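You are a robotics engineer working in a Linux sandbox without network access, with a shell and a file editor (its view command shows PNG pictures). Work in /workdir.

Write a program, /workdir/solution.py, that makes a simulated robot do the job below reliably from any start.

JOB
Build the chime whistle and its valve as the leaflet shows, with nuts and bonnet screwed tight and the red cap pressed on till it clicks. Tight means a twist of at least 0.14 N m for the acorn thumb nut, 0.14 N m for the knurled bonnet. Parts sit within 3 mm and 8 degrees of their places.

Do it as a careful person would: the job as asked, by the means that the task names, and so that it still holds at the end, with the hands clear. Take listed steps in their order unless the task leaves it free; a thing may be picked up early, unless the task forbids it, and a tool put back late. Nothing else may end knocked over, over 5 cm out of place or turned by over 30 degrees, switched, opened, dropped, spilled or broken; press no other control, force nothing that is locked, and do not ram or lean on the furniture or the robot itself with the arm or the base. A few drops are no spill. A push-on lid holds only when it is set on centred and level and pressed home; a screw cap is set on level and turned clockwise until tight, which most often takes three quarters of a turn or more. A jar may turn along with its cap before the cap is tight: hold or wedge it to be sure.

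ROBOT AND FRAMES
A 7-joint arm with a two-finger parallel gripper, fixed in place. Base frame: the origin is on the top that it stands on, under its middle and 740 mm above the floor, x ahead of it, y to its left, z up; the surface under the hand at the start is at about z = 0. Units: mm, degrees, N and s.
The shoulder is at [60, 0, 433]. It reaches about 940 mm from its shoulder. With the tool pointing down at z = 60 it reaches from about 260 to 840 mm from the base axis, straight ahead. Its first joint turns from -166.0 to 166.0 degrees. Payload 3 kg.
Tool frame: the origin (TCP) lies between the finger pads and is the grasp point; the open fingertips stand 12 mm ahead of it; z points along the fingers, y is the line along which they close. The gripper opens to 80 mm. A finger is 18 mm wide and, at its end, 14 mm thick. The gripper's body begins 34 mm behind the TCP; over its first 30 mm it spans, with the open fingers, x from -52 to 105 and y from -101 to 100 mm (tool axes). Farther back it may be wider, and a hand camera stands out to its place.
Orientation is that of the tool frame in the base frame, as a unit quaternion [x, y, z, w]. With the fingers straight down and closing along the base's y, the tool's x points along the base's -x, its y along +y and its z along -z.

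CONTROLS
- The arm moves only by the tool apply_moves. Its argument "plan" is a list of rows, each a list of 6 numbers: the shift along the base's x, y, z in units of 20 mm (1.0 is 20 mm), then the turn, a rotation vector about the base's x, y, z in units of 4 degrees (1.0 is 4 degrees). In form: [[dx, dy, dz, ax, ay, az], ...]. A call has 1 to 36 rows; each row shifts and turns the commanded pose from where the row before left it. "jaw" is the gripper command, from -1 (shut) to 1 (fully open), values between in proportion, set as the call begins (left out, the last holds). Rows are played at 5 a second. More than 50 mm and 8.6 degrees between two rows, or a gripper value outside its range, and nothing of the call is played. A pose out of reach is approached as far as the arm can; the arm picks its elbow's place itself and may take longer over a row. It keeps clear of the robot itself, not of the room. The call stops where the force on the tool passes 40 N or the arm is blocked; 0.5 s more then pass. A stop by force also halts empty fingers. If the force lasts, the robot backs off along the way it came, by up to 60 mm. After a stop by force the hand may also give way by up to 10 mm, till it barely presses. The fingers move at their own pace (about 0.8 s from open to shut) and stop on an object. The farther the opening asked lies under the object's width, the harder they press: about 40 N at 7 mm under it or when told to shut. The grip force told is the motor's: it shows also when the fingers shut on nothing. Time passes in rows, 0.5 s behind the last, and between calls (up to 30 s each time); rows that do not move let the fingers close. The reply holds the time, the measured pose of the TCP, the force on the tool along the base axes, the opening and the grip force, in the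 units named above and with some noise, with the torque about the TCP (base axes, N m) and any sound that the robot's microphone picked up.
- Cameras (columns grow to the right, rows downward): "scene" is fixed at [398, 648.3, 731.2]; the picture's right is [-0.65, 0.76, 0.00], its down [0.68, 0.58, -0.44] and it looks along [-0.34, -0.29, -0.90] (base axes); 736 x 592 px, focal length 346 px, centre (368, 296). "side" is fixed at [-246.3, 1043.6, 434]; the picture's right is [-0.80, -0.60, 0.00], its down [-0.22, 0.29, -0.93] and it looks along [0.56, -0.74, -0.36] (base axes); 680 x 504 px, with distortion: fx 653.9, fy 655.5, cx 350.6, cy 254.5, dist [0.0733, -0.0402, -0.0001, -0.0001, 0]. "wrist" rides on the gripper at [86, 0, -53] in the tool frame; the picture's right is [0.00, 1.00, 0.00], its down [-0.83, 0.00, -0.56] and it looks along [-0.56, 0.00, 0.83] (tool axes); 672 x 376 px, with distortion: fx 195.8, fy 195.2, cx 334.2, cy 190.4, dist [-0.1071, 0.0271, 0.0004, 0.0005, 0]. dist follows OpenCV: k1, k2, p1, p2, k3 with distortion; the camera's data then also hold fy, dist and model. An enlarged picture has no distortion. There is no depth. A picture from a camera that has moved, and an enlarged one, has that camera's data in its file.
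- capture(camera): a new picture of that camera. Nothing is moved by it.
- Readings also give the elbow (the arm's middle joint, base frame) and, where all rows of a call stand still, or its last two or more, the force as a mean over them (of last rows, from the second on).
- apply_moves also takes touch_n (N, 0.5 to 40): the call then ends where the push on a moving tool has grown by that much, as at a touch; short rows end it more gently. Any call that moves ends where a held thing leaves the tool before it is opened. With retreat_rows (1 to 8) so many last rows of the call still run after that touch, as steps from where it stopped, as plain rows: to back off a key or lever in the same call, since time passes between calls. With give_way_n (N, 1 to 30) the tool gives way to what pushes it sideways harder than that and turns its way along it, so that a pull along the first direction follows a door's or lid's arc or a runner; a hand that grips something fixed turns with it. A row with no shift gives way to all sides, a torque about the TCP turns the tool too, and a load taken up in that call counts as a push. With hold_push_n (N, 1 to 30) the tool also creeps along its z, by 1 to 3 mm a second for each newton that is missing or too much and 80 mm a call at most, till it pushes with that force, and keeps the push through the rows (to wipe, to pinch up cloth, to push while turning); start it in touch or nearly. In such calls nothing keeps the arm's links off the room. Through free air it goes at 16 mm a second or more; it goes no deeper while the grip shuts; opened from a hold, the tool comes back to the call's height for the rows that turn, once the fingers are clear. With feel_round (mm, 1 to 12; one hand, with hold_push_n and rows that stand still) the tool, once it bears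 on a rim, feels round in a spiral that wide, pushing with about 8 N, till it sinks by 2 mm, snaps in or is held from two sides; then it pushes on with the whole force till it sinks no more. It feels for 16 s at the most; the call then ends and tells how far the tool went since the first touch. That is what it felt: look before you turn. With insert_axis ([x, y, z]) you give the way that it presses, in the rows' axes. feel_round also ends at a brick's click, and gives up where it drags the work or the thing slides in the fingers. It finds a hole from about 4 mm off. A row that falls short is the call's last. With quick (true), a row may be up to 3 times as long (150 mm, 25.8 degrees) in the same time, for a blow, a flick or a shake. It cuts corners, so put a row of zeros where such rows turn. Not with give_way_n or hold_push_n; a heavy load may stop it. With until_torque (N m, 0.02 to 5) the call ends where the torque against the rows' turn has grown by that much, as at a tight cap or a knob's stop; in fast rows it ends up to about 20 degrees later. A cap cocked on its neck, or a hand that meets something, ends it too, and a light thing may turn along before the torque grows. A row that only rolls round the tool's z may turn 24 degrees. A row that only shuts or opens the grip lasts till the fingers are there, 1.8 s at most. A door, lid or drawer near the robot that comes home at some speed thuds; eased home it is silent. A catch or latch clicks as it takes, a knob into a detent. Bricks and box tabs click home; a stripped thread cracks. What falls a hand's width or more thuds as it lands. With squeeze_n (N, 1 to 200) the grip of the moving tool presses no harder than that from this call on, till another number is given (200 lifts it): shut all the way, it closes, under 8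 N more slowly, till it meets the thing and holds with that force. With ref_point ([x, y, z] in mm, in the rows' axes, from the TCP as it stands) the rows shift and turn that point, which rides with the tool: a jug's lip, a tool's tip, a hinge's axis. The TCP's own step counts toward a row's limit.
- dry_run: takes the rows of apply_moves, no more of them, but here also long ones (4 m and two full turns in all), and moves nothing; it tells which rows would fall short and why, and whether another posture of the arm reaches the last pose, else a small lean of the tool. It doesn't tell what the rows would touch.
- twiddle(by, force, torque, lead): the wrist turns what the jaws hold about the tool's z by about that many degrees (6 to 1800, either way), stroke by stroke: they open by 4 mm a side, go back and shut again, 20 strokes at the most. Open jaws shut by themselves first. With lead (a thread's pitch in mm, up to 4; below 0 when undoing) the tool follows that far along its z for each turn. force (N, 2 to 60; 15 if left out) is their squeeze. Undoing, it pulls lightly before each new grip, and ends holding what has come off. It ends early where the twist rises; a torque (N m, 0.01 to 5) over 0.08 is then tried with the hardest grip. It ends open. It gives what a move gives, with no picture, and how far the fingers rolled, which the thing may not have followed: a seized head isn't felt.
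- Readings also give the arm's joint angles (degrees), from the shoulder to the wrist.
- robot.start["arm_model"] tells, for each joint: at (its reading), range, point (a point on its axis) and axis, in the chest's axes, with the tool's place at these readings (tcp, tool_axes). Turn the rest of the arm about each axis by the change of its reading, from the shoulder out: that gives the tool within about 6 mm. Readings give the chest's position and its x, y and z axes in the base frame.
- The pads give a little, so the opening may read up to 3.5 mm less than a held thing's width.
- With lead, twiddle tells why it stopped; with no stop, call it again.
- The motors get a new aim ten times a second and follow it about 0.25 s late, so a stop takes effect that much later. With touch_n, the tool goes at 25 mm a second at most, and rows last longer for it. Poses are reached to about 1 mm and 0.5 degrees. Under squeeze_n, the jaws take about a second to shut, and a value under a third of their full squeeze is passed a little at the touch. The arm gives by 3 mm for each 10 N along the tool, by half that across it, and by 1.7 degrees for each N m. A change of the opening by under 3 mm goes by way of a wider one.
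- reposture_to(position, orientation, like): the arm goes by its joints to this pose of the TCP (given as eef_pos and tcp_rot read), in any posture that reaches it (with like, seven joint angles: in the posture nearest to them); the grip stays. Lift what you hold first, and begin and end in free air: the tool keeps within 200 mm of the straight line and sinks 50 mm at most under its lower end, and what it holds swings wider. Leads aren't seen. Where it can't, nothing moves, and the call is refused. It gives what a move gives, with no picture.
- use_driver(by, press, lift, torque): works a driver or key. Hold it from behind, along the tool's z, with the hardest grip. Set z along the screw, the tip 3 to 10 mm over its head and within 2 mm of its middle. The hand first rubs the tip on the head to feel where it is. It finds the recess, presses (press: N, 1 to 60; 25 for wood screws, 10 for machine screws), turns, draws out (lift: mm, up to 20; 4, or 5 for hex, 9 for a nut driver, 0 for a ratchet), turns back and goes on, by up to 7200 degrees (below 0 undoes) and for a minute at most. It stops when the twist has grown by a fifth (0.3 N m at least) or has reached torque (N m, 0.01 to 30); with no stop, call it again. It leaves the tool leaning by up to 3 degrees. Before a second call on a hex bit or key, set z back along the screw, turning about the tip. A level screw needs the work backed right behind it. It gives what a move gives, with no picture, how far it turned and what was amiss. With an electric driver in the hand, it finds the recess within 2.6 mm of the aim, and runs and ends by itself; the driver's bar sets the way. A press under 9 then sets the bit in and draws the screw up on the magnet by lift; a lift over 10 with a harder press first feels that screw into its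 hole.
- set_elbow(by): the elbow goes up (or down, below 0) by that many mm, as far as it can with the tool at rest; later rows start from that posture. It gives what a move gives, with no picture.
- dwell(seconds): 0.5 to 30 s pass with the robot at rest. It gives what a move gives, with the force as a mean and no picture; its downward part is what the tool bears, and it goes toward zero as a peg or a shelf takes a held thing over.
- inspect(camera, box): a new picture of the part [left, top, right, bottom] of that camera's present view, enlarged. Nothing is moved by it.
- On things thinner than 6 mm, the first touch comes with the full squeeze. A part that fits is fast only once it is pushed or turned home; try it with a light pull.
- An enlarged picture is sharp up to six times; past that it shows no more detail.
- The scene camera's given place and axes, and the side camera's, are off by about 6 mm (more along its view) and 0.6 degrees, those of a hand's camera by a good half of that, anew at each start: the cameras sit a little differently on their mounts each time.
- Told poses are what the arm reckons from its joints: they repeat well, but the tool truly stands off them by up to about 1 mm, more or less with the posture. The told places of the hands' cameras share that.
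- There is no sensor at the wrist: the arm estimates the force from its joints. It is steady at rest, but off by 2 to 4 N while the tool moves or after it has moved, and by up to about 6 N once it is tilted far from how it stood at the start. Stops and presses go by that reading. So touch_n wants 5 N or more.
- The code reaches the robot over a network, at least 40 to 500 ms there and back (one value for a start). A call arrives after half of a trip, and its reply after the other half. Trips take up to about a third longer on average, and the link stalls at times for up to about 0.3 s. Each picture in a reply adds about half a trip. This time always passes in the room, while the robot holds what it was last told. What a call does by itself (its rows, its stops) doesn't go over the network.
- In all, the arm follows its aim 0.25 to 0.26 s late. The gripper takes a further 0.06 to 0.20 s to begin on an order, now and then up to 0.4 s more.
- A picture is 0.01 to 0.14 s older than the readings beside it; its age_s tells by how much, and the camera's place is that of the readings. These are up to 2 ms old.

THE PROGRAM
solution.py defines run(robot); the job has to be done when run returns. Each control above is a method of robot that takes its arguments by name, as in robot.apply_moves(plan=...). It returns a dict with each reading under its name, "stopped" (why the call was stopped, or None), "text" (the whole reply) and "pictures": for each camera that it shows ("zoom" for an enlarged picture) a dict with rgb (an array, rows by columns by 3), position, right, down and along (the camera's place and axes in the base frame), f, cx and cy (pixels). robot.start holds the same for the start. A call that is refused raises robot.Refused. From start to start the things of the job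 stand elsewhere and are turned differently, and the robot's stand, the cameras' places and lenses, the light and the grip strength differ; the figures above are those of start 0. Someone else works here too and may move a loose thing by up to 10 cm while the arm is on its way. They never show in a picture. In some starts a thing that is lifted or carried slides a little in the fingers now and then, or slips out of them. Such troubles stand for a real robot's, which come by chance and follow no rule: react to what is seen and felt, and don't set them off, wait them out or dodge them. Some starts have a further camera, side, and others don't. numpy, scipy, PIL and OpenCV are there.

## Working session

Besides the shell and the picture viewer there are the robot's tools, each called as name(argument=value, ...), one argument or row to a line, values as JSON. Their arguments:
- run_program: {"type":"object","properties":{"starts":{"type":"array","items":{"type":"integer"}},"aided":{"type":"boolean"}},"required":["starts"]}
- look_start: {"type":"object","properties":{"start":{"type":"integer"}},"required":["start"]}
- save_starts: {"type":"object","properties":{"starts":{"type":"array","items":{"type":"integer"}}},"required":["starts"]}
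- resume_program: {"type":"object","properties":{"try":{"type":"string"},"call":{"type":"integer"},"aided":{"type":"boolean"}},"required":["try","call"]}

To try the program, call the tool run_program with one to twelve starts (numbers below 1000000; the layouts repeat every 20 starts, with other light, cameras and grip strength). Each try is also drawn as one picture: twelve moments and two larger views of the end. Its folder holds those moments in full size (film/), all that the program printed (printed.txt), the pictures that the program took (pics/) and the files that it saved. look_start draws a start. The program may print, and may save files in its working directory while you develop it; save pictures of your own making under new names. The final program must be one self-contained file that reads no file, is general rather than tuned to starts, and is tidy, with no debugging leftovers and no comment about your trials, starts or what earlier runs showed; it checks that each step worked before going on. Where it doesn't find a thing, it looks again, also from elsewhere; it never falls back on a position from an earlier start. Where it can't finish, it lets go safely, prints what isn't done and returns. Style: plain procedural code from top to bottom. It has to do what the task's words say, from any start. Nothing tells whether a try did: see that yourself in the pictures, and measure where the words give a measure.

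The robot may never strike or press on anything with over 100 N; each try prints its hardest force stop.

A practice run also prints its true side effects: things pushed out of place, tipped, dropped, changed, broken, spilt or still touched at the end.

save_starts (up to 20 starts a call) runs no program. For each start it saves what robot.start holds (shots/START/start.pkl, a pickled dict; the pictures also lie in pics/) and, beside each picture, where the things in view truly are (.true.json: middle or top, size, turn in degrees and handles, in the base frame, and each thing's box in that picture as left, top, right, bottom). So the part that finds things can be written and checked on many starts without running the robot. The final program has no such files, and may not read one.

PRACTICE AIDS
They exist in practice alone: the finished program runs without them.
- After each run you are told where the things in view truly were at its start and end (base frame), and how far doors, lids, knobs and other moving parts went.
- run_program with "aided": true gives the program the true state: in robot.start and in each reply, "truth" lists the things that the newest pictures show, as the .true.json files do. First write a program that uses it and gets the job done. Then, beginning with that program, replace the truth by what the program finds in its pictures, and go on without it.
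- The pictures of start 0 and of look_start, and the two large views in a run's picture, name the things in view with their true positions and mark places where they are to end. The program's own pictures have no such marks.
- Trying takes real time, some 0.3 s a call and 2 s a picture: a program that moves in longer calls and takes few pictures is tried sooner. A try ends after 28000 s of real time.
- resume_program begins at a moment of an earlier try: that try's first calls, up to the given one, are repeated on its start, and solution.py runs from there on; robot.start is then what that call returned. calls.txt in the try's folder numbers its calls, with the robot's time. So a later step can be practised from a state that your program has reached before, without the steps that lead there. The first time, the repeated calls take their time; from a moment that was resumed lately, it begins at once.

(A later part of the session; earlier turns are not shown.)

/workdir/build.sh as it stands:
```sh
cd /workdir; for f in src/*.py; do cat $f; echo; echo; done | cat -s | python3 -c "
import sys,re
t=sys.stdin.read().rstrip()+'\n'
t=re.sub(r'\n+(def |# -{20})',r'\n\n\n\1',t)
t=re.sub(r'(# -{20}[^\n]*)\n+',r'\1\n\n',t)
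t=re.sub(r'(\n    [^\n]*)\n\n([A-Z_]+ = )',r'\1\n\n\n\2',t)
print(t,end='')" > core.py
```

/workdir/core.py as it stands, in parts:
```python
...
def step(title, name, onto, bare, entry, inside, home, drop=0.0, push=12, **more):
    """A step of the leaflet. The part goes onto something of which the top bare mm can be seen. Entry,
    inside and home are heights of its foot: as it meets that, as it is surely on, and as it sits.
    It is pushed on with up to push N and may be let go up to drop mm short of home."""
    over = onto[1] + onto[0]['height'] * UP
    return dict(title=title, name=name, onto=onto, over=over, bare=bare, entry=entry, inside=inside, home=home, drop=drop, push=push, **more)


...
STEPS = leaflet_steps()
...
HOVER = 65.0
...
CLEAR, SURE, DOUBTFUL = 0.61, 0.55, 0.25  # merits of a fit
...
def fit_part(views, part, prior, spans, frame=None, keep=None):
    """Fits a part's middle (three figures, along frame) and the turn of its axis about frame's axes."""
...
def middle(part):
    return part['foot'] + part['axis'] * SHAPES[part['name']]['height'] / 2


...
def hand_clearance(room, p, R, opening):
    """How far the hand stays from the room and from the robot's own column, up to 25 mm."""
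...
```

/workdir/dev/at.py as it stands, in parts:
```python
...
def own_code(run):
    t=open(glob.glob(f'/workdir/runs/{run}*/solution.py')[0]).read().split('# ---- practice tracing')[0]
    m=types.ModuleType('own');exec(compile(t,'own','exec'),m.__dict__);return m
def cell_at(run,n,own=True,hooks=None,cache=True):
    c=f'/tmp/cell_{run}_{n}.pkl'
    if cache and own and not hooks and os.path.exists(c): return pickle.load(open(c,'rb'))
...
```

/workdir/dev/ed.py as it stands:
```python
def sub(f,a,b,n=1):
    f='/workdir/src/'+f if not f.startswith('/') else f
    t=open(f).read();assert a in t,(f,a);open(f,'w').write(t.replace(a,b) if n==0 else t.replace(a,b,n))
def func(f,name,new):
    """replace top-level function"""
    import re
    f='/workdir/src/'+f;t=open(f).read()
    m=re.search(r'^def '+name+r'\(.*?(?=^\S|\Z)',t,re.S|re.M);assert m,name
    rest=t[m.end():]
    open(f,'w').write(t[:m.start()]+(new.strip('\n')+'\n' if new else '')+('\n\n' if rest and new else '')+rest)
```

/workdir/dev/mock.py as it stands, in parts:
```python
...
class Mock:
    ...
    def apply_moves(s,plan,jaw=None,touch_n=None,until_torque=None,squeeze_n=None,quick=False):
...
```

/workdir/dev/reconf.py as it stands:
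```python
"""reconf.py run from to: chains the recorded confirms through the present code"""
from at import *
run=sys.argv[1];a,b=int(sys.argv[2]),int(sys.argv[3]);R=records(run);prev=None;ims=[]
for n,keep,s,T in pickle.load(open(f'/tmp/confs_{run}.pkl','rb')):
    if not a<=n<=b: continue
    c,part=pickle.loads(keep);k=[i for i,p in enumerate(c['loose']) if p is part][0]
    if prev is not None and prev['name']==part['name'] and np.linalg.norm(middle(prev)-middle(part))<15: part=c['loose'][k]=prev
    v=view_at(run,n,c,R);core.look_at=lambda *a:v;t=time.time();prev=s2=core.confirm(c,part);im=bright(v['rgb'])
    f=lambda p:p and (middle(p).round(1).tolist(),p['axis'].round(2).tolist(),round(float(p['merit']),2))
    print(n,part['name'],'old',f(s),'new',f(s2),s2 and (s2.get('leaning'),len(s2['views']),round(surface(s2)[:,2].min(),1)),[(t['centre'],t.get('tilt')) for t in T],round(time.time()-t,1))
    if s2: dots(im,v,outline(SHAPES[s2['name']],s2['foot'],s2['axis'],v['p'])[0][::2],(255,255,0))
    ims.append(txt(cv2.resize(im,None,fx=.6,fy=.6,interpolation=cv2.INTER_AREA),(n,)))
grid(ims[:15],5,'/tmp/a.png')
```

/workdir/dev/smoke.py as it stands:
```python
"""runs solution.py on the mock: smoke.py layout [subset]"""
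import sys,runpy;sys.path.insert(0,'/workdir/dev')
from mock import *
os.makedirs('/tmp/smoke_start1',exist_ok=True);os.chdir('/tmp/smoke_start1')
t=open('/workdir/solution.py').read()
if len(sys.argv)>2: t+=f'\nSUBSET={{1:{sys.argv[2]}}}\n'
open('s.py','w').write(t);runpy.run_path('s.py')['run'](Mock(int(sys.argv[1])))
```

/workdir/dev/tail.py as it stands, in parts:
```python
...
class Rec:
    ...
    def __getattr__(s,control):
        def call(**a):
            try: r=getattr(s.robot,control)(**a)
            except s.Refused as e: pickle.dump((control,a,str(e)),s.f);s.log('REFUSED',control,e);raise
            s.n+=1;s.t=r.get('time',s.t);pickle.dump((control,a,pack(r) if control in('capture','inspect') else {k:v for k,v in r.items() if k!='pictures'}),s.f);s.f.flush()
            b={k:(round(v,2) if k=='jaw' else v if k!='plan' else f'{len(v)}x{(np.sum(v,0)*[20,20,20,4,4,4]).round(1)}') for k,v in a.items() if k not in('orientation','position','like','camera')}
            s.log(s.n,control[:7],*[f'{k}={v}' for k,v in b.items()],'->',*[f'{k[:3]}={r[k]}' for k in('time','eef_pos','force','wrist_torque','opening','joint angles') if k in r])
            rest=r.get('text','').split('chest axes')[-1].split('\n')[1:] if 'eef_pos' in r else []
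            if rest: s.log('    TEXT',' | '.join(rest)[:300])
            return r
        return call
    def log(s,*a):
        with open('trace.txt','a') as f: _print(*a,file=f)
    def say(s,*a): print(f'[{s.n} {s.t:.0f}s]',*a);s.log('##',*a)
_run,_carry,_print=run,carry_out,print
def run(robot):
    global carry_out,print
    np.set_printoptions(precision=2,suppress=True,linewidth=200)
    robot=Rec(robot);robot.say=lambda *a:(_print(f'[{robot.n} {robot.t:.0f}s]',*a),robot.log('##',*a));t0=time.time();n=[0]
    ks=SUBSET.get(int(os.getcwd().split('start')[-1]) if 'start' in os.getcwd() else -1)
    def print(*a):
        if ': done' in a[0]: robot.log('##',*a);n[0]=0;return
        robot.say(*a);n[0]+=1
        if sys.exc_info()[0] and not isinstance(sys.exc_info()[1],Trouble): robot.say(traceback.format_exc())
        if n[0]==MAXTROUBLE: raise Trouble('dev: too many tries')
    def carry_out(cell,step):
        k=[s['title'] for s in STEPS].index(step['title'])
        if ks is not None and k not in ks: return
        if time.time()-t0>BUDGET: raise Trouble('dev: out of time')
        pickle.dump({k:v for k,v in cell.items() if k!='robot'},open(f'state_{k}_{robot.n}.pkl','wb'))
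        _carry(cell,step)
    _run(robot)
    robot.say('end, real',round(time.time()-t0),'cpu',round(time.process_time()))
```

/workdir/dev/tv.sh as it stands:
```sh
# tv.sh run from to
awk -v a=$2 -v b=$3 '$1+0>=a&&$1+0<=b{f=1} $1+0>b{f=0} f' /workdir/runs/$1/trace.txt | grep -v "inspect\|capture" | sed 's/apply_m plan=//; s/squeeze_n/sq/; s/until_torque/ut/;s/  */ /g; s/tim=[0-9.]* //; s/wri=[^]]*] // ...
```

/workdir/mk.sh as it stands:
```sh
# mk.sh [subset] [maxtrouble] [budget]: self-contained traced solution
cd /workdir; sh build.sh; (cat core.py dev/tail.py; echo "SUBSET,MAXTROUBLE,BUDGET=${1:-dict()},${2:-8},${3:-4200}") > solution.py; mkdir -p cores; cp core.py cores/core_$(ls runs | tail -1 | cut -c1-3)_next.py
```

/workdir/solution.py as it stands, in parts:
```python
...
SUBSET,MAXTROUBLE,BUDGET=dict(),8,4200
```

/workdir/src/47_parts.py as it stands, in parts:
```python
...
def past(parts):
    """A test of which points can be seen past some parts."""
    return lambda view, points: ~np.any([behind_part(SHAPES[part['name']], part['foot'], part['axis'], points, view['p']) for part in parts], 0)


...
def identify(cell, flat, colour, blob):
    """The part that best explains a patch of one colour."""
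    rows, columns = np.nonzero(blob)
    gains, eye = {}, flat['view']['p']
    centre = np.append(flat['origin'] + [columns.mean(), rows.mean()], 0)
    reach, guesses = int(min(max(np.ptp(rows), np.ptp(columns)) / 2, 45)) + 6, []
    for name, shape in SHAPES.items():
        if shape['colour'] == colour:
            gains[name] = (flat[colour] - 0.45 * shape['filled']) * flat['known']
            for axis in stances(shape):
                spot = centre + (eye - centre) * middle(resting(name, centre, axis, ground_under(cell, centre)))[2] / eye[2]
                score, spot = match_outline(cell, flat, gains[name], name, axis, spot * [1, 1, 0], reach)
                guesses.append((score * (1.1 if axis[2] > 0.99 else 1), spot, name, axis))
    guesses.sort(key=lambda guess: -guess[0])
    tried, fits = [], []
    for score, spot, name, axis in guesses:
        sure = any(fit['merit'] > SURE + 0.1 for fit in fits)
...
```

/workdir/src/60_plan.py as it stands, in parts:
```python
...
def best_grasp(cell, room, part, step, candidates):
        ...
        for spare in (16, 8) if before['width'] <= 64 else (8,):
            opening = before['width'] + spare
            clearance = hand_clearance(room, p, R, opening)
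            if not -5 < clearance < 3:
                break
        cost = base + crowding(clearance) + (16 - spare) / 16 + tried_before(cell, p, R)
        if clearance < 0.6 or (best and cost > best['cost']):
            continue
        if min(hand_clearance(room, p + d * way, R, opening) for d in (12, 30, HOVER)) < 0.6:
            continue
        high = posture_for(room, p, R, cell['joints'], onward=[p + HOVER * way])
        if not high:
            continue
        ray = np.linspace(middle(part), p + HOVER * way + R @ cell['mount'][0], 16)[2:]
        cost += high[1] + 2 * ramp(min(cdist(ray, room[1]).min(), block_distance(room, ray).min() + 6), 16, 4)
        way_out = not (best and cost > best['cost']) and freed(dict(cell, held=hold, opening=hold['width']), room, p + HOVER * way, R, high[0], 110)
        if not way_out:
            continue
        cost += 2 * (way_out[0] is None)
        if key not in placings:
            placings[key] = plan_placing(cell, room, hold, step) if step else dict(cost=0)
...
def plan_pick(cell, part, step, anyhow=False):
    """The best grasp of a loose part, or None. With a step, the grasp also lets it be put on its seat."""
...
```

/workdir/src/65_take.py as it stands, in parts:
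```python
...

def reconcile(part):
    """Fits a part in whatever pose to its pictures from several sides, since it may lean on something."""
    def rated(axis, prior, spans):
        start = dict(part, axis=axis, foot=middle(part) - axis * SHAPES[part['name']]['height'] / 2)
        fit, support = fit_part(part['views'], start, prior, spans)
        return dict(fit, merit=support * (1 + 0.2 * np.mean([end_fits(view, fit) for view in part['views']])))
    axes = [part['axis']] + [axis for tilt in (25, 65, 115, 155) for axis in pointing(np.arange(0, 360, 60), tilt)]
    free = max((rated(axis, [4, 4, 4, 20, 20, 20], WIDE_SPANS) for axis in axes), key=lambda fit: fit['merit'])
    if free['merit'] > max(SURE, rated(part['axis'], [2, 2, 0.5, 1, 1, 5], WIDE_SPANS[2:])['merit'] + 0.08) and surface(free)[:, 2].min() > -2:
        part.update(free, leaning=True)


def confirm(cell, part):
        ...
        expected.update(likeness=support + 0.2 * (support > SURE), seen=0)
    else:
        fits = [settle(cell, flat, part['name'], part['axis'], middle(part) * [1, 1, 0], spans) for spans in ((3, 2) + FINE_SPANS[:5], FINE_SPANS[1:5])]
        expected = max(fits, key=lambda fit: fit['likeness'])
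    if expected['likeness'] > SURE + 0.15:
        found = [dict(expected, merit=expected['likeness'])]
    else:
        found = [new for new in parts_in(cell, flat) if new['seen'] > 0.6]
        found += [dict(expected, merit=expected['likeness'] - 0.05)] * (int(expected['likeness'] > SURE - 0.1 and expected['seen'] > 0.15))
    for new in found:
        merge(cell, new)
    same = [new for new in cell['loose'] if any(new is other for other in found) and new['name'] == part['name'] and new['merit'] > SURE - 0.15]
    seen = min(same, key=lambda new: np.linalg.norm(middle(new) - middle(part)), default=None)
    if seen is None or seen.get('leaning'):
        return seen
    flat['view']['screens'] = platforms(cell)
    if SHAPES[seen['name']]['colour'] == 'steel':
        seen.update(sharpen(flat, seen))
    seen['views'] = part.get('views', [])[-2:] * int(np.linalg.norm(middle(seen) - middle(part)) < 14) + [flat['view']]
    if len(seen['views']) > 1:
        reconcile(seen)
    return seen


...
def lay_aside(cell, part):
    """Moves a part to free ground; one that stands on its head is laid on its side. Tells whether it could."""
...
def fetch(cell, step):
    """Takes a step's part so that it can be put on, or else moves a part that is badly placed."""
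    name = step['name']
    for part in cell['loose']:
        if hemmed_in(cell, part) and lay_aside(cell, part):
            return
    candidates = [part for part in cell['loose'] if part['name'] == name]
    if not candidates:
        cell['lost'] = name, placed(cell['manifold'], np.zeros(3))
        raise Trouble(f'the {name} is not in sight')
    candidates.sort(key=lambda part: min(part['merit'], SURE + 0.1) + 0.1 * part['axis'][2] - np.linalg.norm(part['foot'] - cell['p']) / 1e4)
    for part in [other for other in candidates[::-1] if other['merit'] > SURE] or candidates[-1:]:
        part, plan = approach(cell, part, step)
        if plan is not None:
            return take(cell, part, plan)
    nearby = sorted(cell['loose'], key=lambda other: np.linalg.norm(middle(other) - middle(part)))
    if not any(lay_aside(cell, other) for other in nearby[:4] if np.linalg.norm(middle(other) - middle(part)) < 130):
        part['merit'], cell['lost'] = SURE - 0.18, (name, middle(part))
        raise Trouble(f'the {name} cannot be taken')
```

```bash
cd /workdir; cat > /tmp/e.py <<'E'
from ed import *
sub('47_parts.py',"        if shape['colour'] == colour:\n            gains","        if shape['colour'] == colour and any(step['name'] == name for step in STEPS[len(cell['built']):]):\n            gains")
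sub('65_take.py',"""        found += [dict(expected, merit=expected['likeness'] - 0.05)] * (int(expected['likeness'] > SURE - 0.1 and expected['seen'] > 0.15))
""","""        expected['merit'] = expected['likeness'] + (0.1 if 'views' in part else -0.05)
        found += [expected] * int(expected['merit'] > SURE - 0.15 and expected['seen'] > 0.15)
""")
sub('65_take.py',"def reconcile(part):","def reconcile(part, keep):")
sub('65_take.py',"fit_part(part['views'], start, prior, spans)","fit_part(part['views'], start, prior, spans, keep=keep)")
sub('65_take.py',"        reconcile(seen)\n","        reconcile(seen, past([other for other in flat['parts'] if 12 < np.linalg.norm(middle(other) - middle(seen)) < 100]))\n")
sub('60_plan.py',"""        if min(hand_clearance(room, p + d * way, R, opening) for d in (12, 30, HOVER)) < 0.6:
            continue
""","""        if min(hand_clearance(room, p + d * way, R, opening) for d in (12, 30, HOVER)) < 0.6:
            continue
        if min(hand_clearance(room, p, R, closing) for closing in np.arange(hold['width'], opening, 20)) < -0.5:
            continue
""")
sub('65_take.py',"""    nearby = sorted(cell['loose'], key=lambda other: np.linalg.norm(middle(other) - middle(part)))
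    if not any(lay_aside(cell, other) for other in nearby[:4] if np.linalg.norm(middle(other) - middle(part)) < 130):
""","""    nearby = sorted(cell['loose'], key=lambda other: np.linalg.norm(middle(other) - middle(part)))[:4]
    nearby = [other for other in nearby if np.linalg.norm(middle(other) - middle(part)) < 130]
    nearby.sort(key=lambda other: other is part or not plan_pick(dict(cell, loose=[rest for rest in cell['loose'] if rest is not other]), part, step))
    if not any(lay_aside(cell, other) for other in nearby):
""")
E
dev/py /tmp/e.py; sh build.sh; dev/py dev/reconf.py 029_start233 190 284; for f in runs/02[6-9]*/trace.txt; do grep -B1 "slipped out" $f | grep -v "##\|^--\|TEXT" | sed "s|^|$(echo $f | cut -c6-17) |; s/plan=//; s/tim=[0-9.]* //; s/for=.*//" ; done; grep -h -B2 "slipped out" runs/02[6-9]*/trace.txt | grep -B1 TEXT | cut -c1-200 | head -70
```

```text
192 large spindle old ([412.9, -227.2, 22.1], [-0.19, -0.97, -0.13], 0.57) new ([412.9, -227.2, 22.1], [-0.19, -0.97, -0.13], 0.57) (None, 1, np.float64(10.1)) [([413.0, -226.0, 19.0], 101)] 1.9
195 large spindle old None new ([412.4, -225.8, 22.4], [-0.21, -0.97, -0.14], 0.71) (None, 2, np.float64(10.3)) [([413.0, -226.0, 19.0], 101)] 5.5
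204 large spindle old None new ([412.4, -225.7, 22.3], [-0.23, -0.96, -0.13], 0.52) (None, 3, np.float64(10.0)) [([413.0, -226.0, 19.0], 101)] 7.9
214 large spindle old ([412.9, -226.1, 23.0], [-0.21, -0.97, -0.16], 0.43) new ([413.7, -225.4, 19.5], [-0.18, -0.96, -0.19], 0.77) (True, 3, np.float64(5.5)) [([413.0, -226.0, 19.0], 101)] 7.3
217 large spindle old ([413.8, -226.4, 22.8], [-0.18, -0.97, -0.15], 0.59) new ([413.4, -225.5, 19.4], [-0.2, -0.96, -0.2], 0.94) (True, 3, np.float64(4.6)) [([413.0, -226.0, 19.0], 101)] 0.2
220 large spindle old ([412.9, -227.6, 22.1], [-0.19, -0.97, -0.13], 0.56) new ([413.6, -225.3, 18.8], [-0.18, -0.96, -0.2], 0.91) (True, 3, np.float64(4.2)) [([413.0, -226.0, 19.0], 101)] 0.3
237 large spindle old ([398.0, -228.1, 22.8], [0.06, -0.99, -0.15], 0.47) new ([398.0, -228.1, 22.8], [0.06, -0.99, -0.15], 0.47) (None, 1, np.float64(10.3)) [([398.0, -227.0, 20.0], 101)] 1.6
240 large spindle old None new ([396.4, -228.0, 22.4], [0.03, -0.99, -0.14], 0.74) (None, 2, np.float64(10.3)) [([398.0, -227.0, 20.0], 101)] 5.7
250 large spindle old ([397.7, -226.9, 22.3], [0.05, -0.99, -0.14], 0.63) new ([397.7, -226.8, 22.4], [0.05, -0.99, -0.14], 0.71) (None, 3, np.float64(10.3)) [([398.0, -227.0, 20.0], 101)] 8.1
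266 large spindle old ([400.2, -227.3, 22.4], [0.04, -0.99, -0.12], 0.59) new ([398.0, -227.2, 20.2], [0.05, -0.98, -0.17], 0.65) (True, 3, np.float64(6.8)) [([400.0, -227.0, 20.0], 101)] 7.8
269 large spindle old None new ([400.3, -226.6, 20.2], [0.05, -0.98, -0.19], 0.63) (True, 3, np.float64(6.2)) [([400.0, -227.0, 20.0], 101)] 11.3
279 large spindle old ([399.9, -226.5, 22.3], [0.04, -0.99, -0.14], 0.67) new ([400.4, -226.8, 19.4], [0.05, -0.98, -0.18], 0.94) (True, 3, np.float64(5.7)) [([400.0, -227.0, 20.0], 101)] 0.5
027_start207 305 apply_m 3x[ 0.  0. 65.  0.  0.  0.] -> eef=[415.7, -254.7, 108.2] 
027_start209 206 apply_m 3x[ 0.  0. 65.  0.  0.  0.] -> eef=[766.0, 184.8, 147.3] 
027_start214 99 apply_m 3x[ 0.  0. 65.  0.  0.  0.] -> eef=[101.3, 625.3, 84.5] 
027_start215 160 apply_m 3x[ 0.  0. 65.  0.  0.  0.] -> eef=[437.1, 185.4, 123.6] 
028_start221 230 apply_m 3x[ 0.  0. 65.  0.  0.  0.] -> eef=[664.4, 223.6, 95.0] 
028_start238 164 apply_m 3x[ 0.  0. 65.  0.  0.  0.] -> eef=[572.7, 436.5, 80.5] 
028_start238 471 apply_m 3x[ 0.  0. 65.  0.  0.  0.] -> eef=[421.6, -345.1, 82.3] 
028_start246 709 apply_m 2x[ 0.   0.2 45.6  0.   0.   0. ] -> eef=[246.0, -252.0, 125.9] 
029_start239 89 apply_m 3x[  0.   0. -50.   0.   0.   0.] -> eef=[298.6, 253.0, 36.3] 
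029_start239 224 apply_m 3x[ 0.  0. 65.  0.  0.  0.] -> eef=[474.2, 654.7, 133.3] 
029_start239 353 apply_m 3x[ 0.  0. 65.  0.  0.  0.] -> eef=[213.7, 822.0, 140.5] 
029_start246 375 apply_m 3x[ 0.  0. 65.  0.  0.  0.] -> eef=[278.7, 35.7, 81.2] 
029_start246 391 apply_m 3x[ 0.  0. 65.  0.  0.  0.] -> eef=[279.4, 37.9, 81.6] 
029_start249 418 apply_m 3x[  1.  -49.6  45.2   0.    0.    0. ] -> eef=[65.1, -314.7, 127.1] 
029_start249 546 apply_m 3x[ 0.  0. 65.  0.  0.  0.] -> eef=[199.2, -354.6, 90.3] 
104 apply_m plan=2x[ 0.4 -0.2 45.2  0.   0.   0. ] -> tim=201.5 eef=[482.8, 48.2, 84.7] for=[-2.0, -1.1, 0.3] wri=[-0.02, -0.13, -0.17] ope=0.0 joi=[5.5, 29.2, 0.4, 146.3, -2.9, 4.6, -177.7]
    TEXT stopped in row 1: the held thing left the tool; the commanded pose is now the measured one
--
237 repostu -> tim=464.9 eef=[484.5, 100.1, 200.0] for=[-1.0, -0.7, 2.5] wri=[0.08, -0.08, -0.14] ope=0.0 joi=[14.8, 8.1, -2.0, 153.7, -5.6, 11.3, -162.1]
    TEXT heard: thud | stopped: the held thing left the tool; the commanded pose is now the measured one
--
61 apply_m plan=2x[-0.3  0.2 45.2  0.   0.   0. ] -> tim=125.3 eef=[395.2, -428.8, 136.9] for=[-1.1, -0.2, 1.0] wri=[0.29, -0.14, -0.11] ope=0.0 joi=[-52.4, 30.1, 0.4, 126.9, -0.4, 22.9, 60.1]
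    TEXT heard: thud
--
98 apply_m plan=2x[ 0.  0. 20.  0.  0.  0.] -> tim=186.6 eef=[578.2, 167.2, 131.8] for=[-0.9, -0.5, 1.1] wri=[0.16, 0.26, -0.1] ope=0.0 joi=[17.7, 30.9, 0.2, 126.6, -0.4, 22.5, -59.7]
    TEXT stopped in row 2: the held thing left the tool; the commanded pose is now the measured one
--
126 apply_m plan=2x[-0.6 -0.6 40.   0.   0.   0. ] -> tim=236.0 eef=[571.7, 109.0, 94.6] for=[0.2, -1.8, -0.9] wri=[0.37, -0.23, 0.07] ope=0.0 joi=[10.5, 34.6, 1.2, 128.9, -1.5, 16.5, -134.3]
    TEXT stopped in row 1: the held thing left the tool; the commanded pose is now the measured one
--
183 repostu -> tim=338.2 eef=[317.0, -404.4, 230.9] for=[-0.4, 0.2, -1.5] wri=[-0.03, -0.13, 0.01] ope=0.0 joi=[-59.5, 9.1, 1.9, 141.2, 0.1, 30.2, -7.4]
    TEXT heard: thud | stopped: the held thing left the tool; the commanded pose is now the measured one
--
288 apply_m plan=2x[  4.9 -17.2  45.2   0.    0.    0. ] -> tim=531.5 eef=[125.6, -233.3, 96.0] for=[-1.4, 0.4, -0.9] wri=[-0.08, -0.17, -0.11] ope=0.0 joi=[-74.8, 17.8, 0.5, 170.7, 0.5, 3.8, -180.3]
    TEXT stopped in row 2: the held thing left the tool; the commanded pose is now the measured one
--
99 repostu -> tim=190.9 eef=[602.1, 59.2, 162.9] for=[0.1, -0.2, -1.1] wri=[0.17, 0.02, -0.09] ope=0.0 joi=[6.9, 26.5, -0.6, 127.5, -0.1, 25.9, -41.0]
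    TEXT heard: thud
--
324 apply_m plan=2x[ 0.  0. 20.  0.  0.  0.] -> tim=502.3 eef=[335.3, -25.7, 91.9] for=[-0.1, -2.2, -0.6] wri=[0.1, 0.26, -0.02] ope=0.0 joi=[-6.4, 23.2, 1.8, 170.7, 3.1, -14.1, -122.4]
    TEXT stopped in row 2: the held thing left the tool; the commanded pose is now the measured one
--
427 repostu -> tim=706.0 eef=[457.2, 168.5, 371.6] for=[0.3, -2.0, 0.6] wri=[0.15, 0.22, -0.11] ope=0.0 joi=[23.3, -14.8, -1.2, 144.0, 3.1, 52.2, -121.6]
    TEXT heard: thud | stopped: the held thing left the tool; the commanded pose is now the measured one
--
263 repostu -> tim=460.4 eef=[372.3, 466.5, 124.4] for=[1.0, -1.5, 1.0] wri=[0.12, 0.03, 0.21] ope=0.0 joi=[51.6, 35.0, 3.9, 118.3, 2.4, 32.8, -144.8]
    TEXT stopped: the held thing left the tool; the commanded pose is now the measured one
--
176 repostu -> tim=344.9 eef=[315.8, -405.4, 231.7] for=[0.4, 0.6, 0.1] wri=[-0.13, -0.07, 0.11] ope=0.0 joi=[-57.8, 9.0, 0.0, 141.3, 0.4, 30.2, -7.5]
    TEXT heard: thud | stopped: the held thing left the tool; the commanded pose is now the measured one
--
142 repostu -> tim=278.0 eef=[261.3, 583.1, 183.7] for=[1.0, 1.4, 0.4] wri=[-0.24, 0.35, -0.1] ope=0.0 joi=[70.0, 32.3, 1.0, 112.3, -0.7, 35.3, 76.5]
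    TEXT heard: thud
--
392 repostu -> tim=639.1 eef=[314.6, 419.8, 200.7] for=[0.4, 0.1, -0.2] wri=[-0.1, 0.08, -0.13] ope=0.0 joi=[56.7, 14.8, 1.9, 139.5, 0.5, 25.2, -90.2]
    TEXT heard: thud | stopped: the held thing left the tool; the commanded pose is now the measured one
--
198 repostu -> tim=403.0 eef=[220.3, 369.7, 427.0] for=[1.1, -0.2, -0.2] wri=[0.19, 0.07, 0.09] ope=0.0 joi=[67.4, -25.0, -0.7, 144.9, -0.4, 60.2, -34.8]
    TEXT heard: thud, thud
--
651 apply_m plan=2x[ 0.  0. 20.  0.  0.  0.] -> tim=1317.7 eef=[448.1, -110.5, 102.1] for=[1.1, -0.1, 0.7] wri=[0.1, -0.12, 0.16] ope=0.0 joi=[-15.4, 24.5, -0.1, 151.5, 1.5, 3.9, 73.7]
    TEXT stopped in row 2: the held thing left the tool; the commanded pose is now the measured one
```

```bash
cd /workdir; python3 - <<'E'
t=open('dev/tail.py').read()
t=t.replace("            try: r=getattr(s.robot,control)(**a)\n","            try: r=s.fault(control,a) or getattr(s.robot,control)(**a)\n")
t=t.replace("    def log(s,*a):","""    cell=mode=None
    def fault(s,control,a):
        c=s.cell
        if not s.mode or c['held'] is None or control not in('apply_moves','reposture_to') or 'touch_n' in a: return None
        if s.mode=='lift' and control=='apply_moves': s.robot.apply_moves(plan=(np.array(a['plan'])*s.rng.uniform(.4,1)).tolist())
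        elif s.mode=='swing' and control=='reposture_to':
            d=(np.array(a['position'])-c['p'])*[1,1,0];d=d*min(s.rng.uniform(.1,.6),120/(np.linalg.norm(d)+1))+[0,0,s.rng.uniform(0,60)]
            s.robot.apply_moves(plan=[(np.append(d/20,s.rng.normal(size=3)*1.2)/4).tolist()]*4)
        else: return None
        s.log('## DROP',s.mode);s.mode=None
        s.robot.apply_moves(plan=[[0]*6],jaw=min(1,(c['opening']+8)/40-1))
        return s.robot.apply_moves(plan=[[0]*6],jaw=-1)
    def log(s,*a):""")
t=t.replace("        _carry(cell,step)\n","        robot.cell=cell;robot.mode=robot.rng.choice(['lift','swing']) if robot.rng.random()<DROP else None\n        _carry(cell,step)\n")
t=t.replace("    global carry_out,print\n","    global carry_out,print,tighten\n    if DROP: tighten=lambda cell,step:None if step['name']=='nut' else _tighten(cell,step)\n")
t=t.replace("_run,_carry,_print=run,carry_out,print","_run,_carry,_print,_tighten=run,carry_out,print,tighten")
t=t.replace("t0=time.time();n=[0]","t0=time.time();n=[0];robot.rng=np.random.default_rng(int(np.abs(robot.start['pictures']['wrist']['rgb']).sum()))")
open('dev/tail.py','w').write(t)
t=open('mk.sh').read().replace('SUBSET,MAXTROUBLE,BUDGET=${1:-dict()},${2:-8},${3:-4200}','SUBSET,MAXTROUBLE,BUDGET,DROP=${1:-dict()},${2:-8},${3:-4200},${4:-0}')
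open('mk.sh','w').write(t)
t=open('dev/at.py').read()
if 'nut' not in t:
    t=t.replace("m=types.ModuleType('own');exec(compile(t,'own','exec'),m.__dict__);return m","m=types.ModuleType('own');exec(compile(t,'own','exec'),m.__dict__)\n    if '## DROP' in open(glob.glob(f'/workdir/runs/{run}*/trace.txt')[0]).read(): ti=m.tighten;m.tighten=lambda c,s:None if s['name']=='nut' else ti(c,s)\n    return m")
open('dev/at.py','w').write(t)
E
sh mk.sh "dict()" 7 3000 0.75; tail -32 solution.py; timeout 400 python3 dev/smoke.py 6 "[0,3]" 2>&1 | tail
```

```text
        elif s.mode=='swing' and control=='reposture_to':
            d=(np.array(a['position'])-c['p'])*[1,1,0];d=d*min(s.rng.uniform(.1,.6),120/(np.linalg.norm(d)+1))+[0,0,s.rng.uniform(0,60)]
            s.robot.apply_moves(plan=[(np.append(d/20,s.rng.normal(size=3)*1.2)/4).tolist()]*4)
        else: return None
        s.log('## DROP',s.mode);s.mode=None
        s.robot.apply_moves(plan=[[0]*6],jaw=min(1,(c['opening']+8)/40-1))
        return s.robot.apply_moves(plan=[[0]*6],jaw=-1)
    def log(s,*a):
        with open('trace.txt','a') as f: _print(*a,file=f)
    def say(s,*a): print(f'[{s.n} {s.t:.0f}s]',*a);s.log('##',*a)
_run,_carry,_print,_tighten=run,carry_out,print,tighten
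def run(robot):
    global carry_out,print,tighten
    if DROP: tighten=lambda cell,step:None if step['name']=='nut' else _tighten(cell,step)
    np.set_printoptions(precision=2,suppress=True,linewidth=200)
    robot=Rec(robot);robot.say=lambda *a:(_print(f'[{robot.n} {robot.t:.0f}s]',*a),robot.log('##',*a));t0=time.time();n=[0];robot.rng=np.random.default_rng(int(np.abs(robot.start['pictures']['wrist']['rgb']).sum()))
    ks=SUBSET.get(int(os.getcwd().split('start')[-1]) if 'start' in os.getcwd() else -1)
    def print(*a):
        if ': done' in a[0]: robot.log('##',*a);n[0]=0;return
        robot.say(*a);n[0]+=1
        if sys.exc_info()[0] and not isinstance(sys.exc_info()[1],Trouble): robot.say(traceback.format_exc())
        if n[0]==MAXTROUBLE: raise Trouble('dev: too many tries')
    def carry_out(cell,step):
        k=[s['title'] for s in STEPS].index(step['title'])
        if ks is not None and k not in ks: return
        if time.time()-t0>BUDGET: raise Trouble('dev: out of time')
        pickle.dump({k:v for k,v in cell.items() if k!='robot'},open(f'state_{k}_{robot.n}.pkl','wb'))
        robot.cell=cell;robot.mode=robot.rng.choice(['lift','swing']) if robot.rng.random()<DROP else None
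        _carry(cell,step)
    _run(robot)
    robot.say('end, real',round(time.time()-t0),'cpu',round(time.process_time()))
SUBSET,MAXTROUBLE,BUDGET,DROP=dict(),7,3000,0.75
   [down] small chamber [219.02 229.91  55.34] 0
[51 51s] small chamber: the small chamber slipped out of the fingers
   [seat] small chamber [-0.    0.03] 34.0 0.0 lean 0 turned None
   [seat] small spindle [ 0.06 -0.04] -0.0 0.0 lean 0 turned None
[105 114s] end, real 55 cpu 56
```

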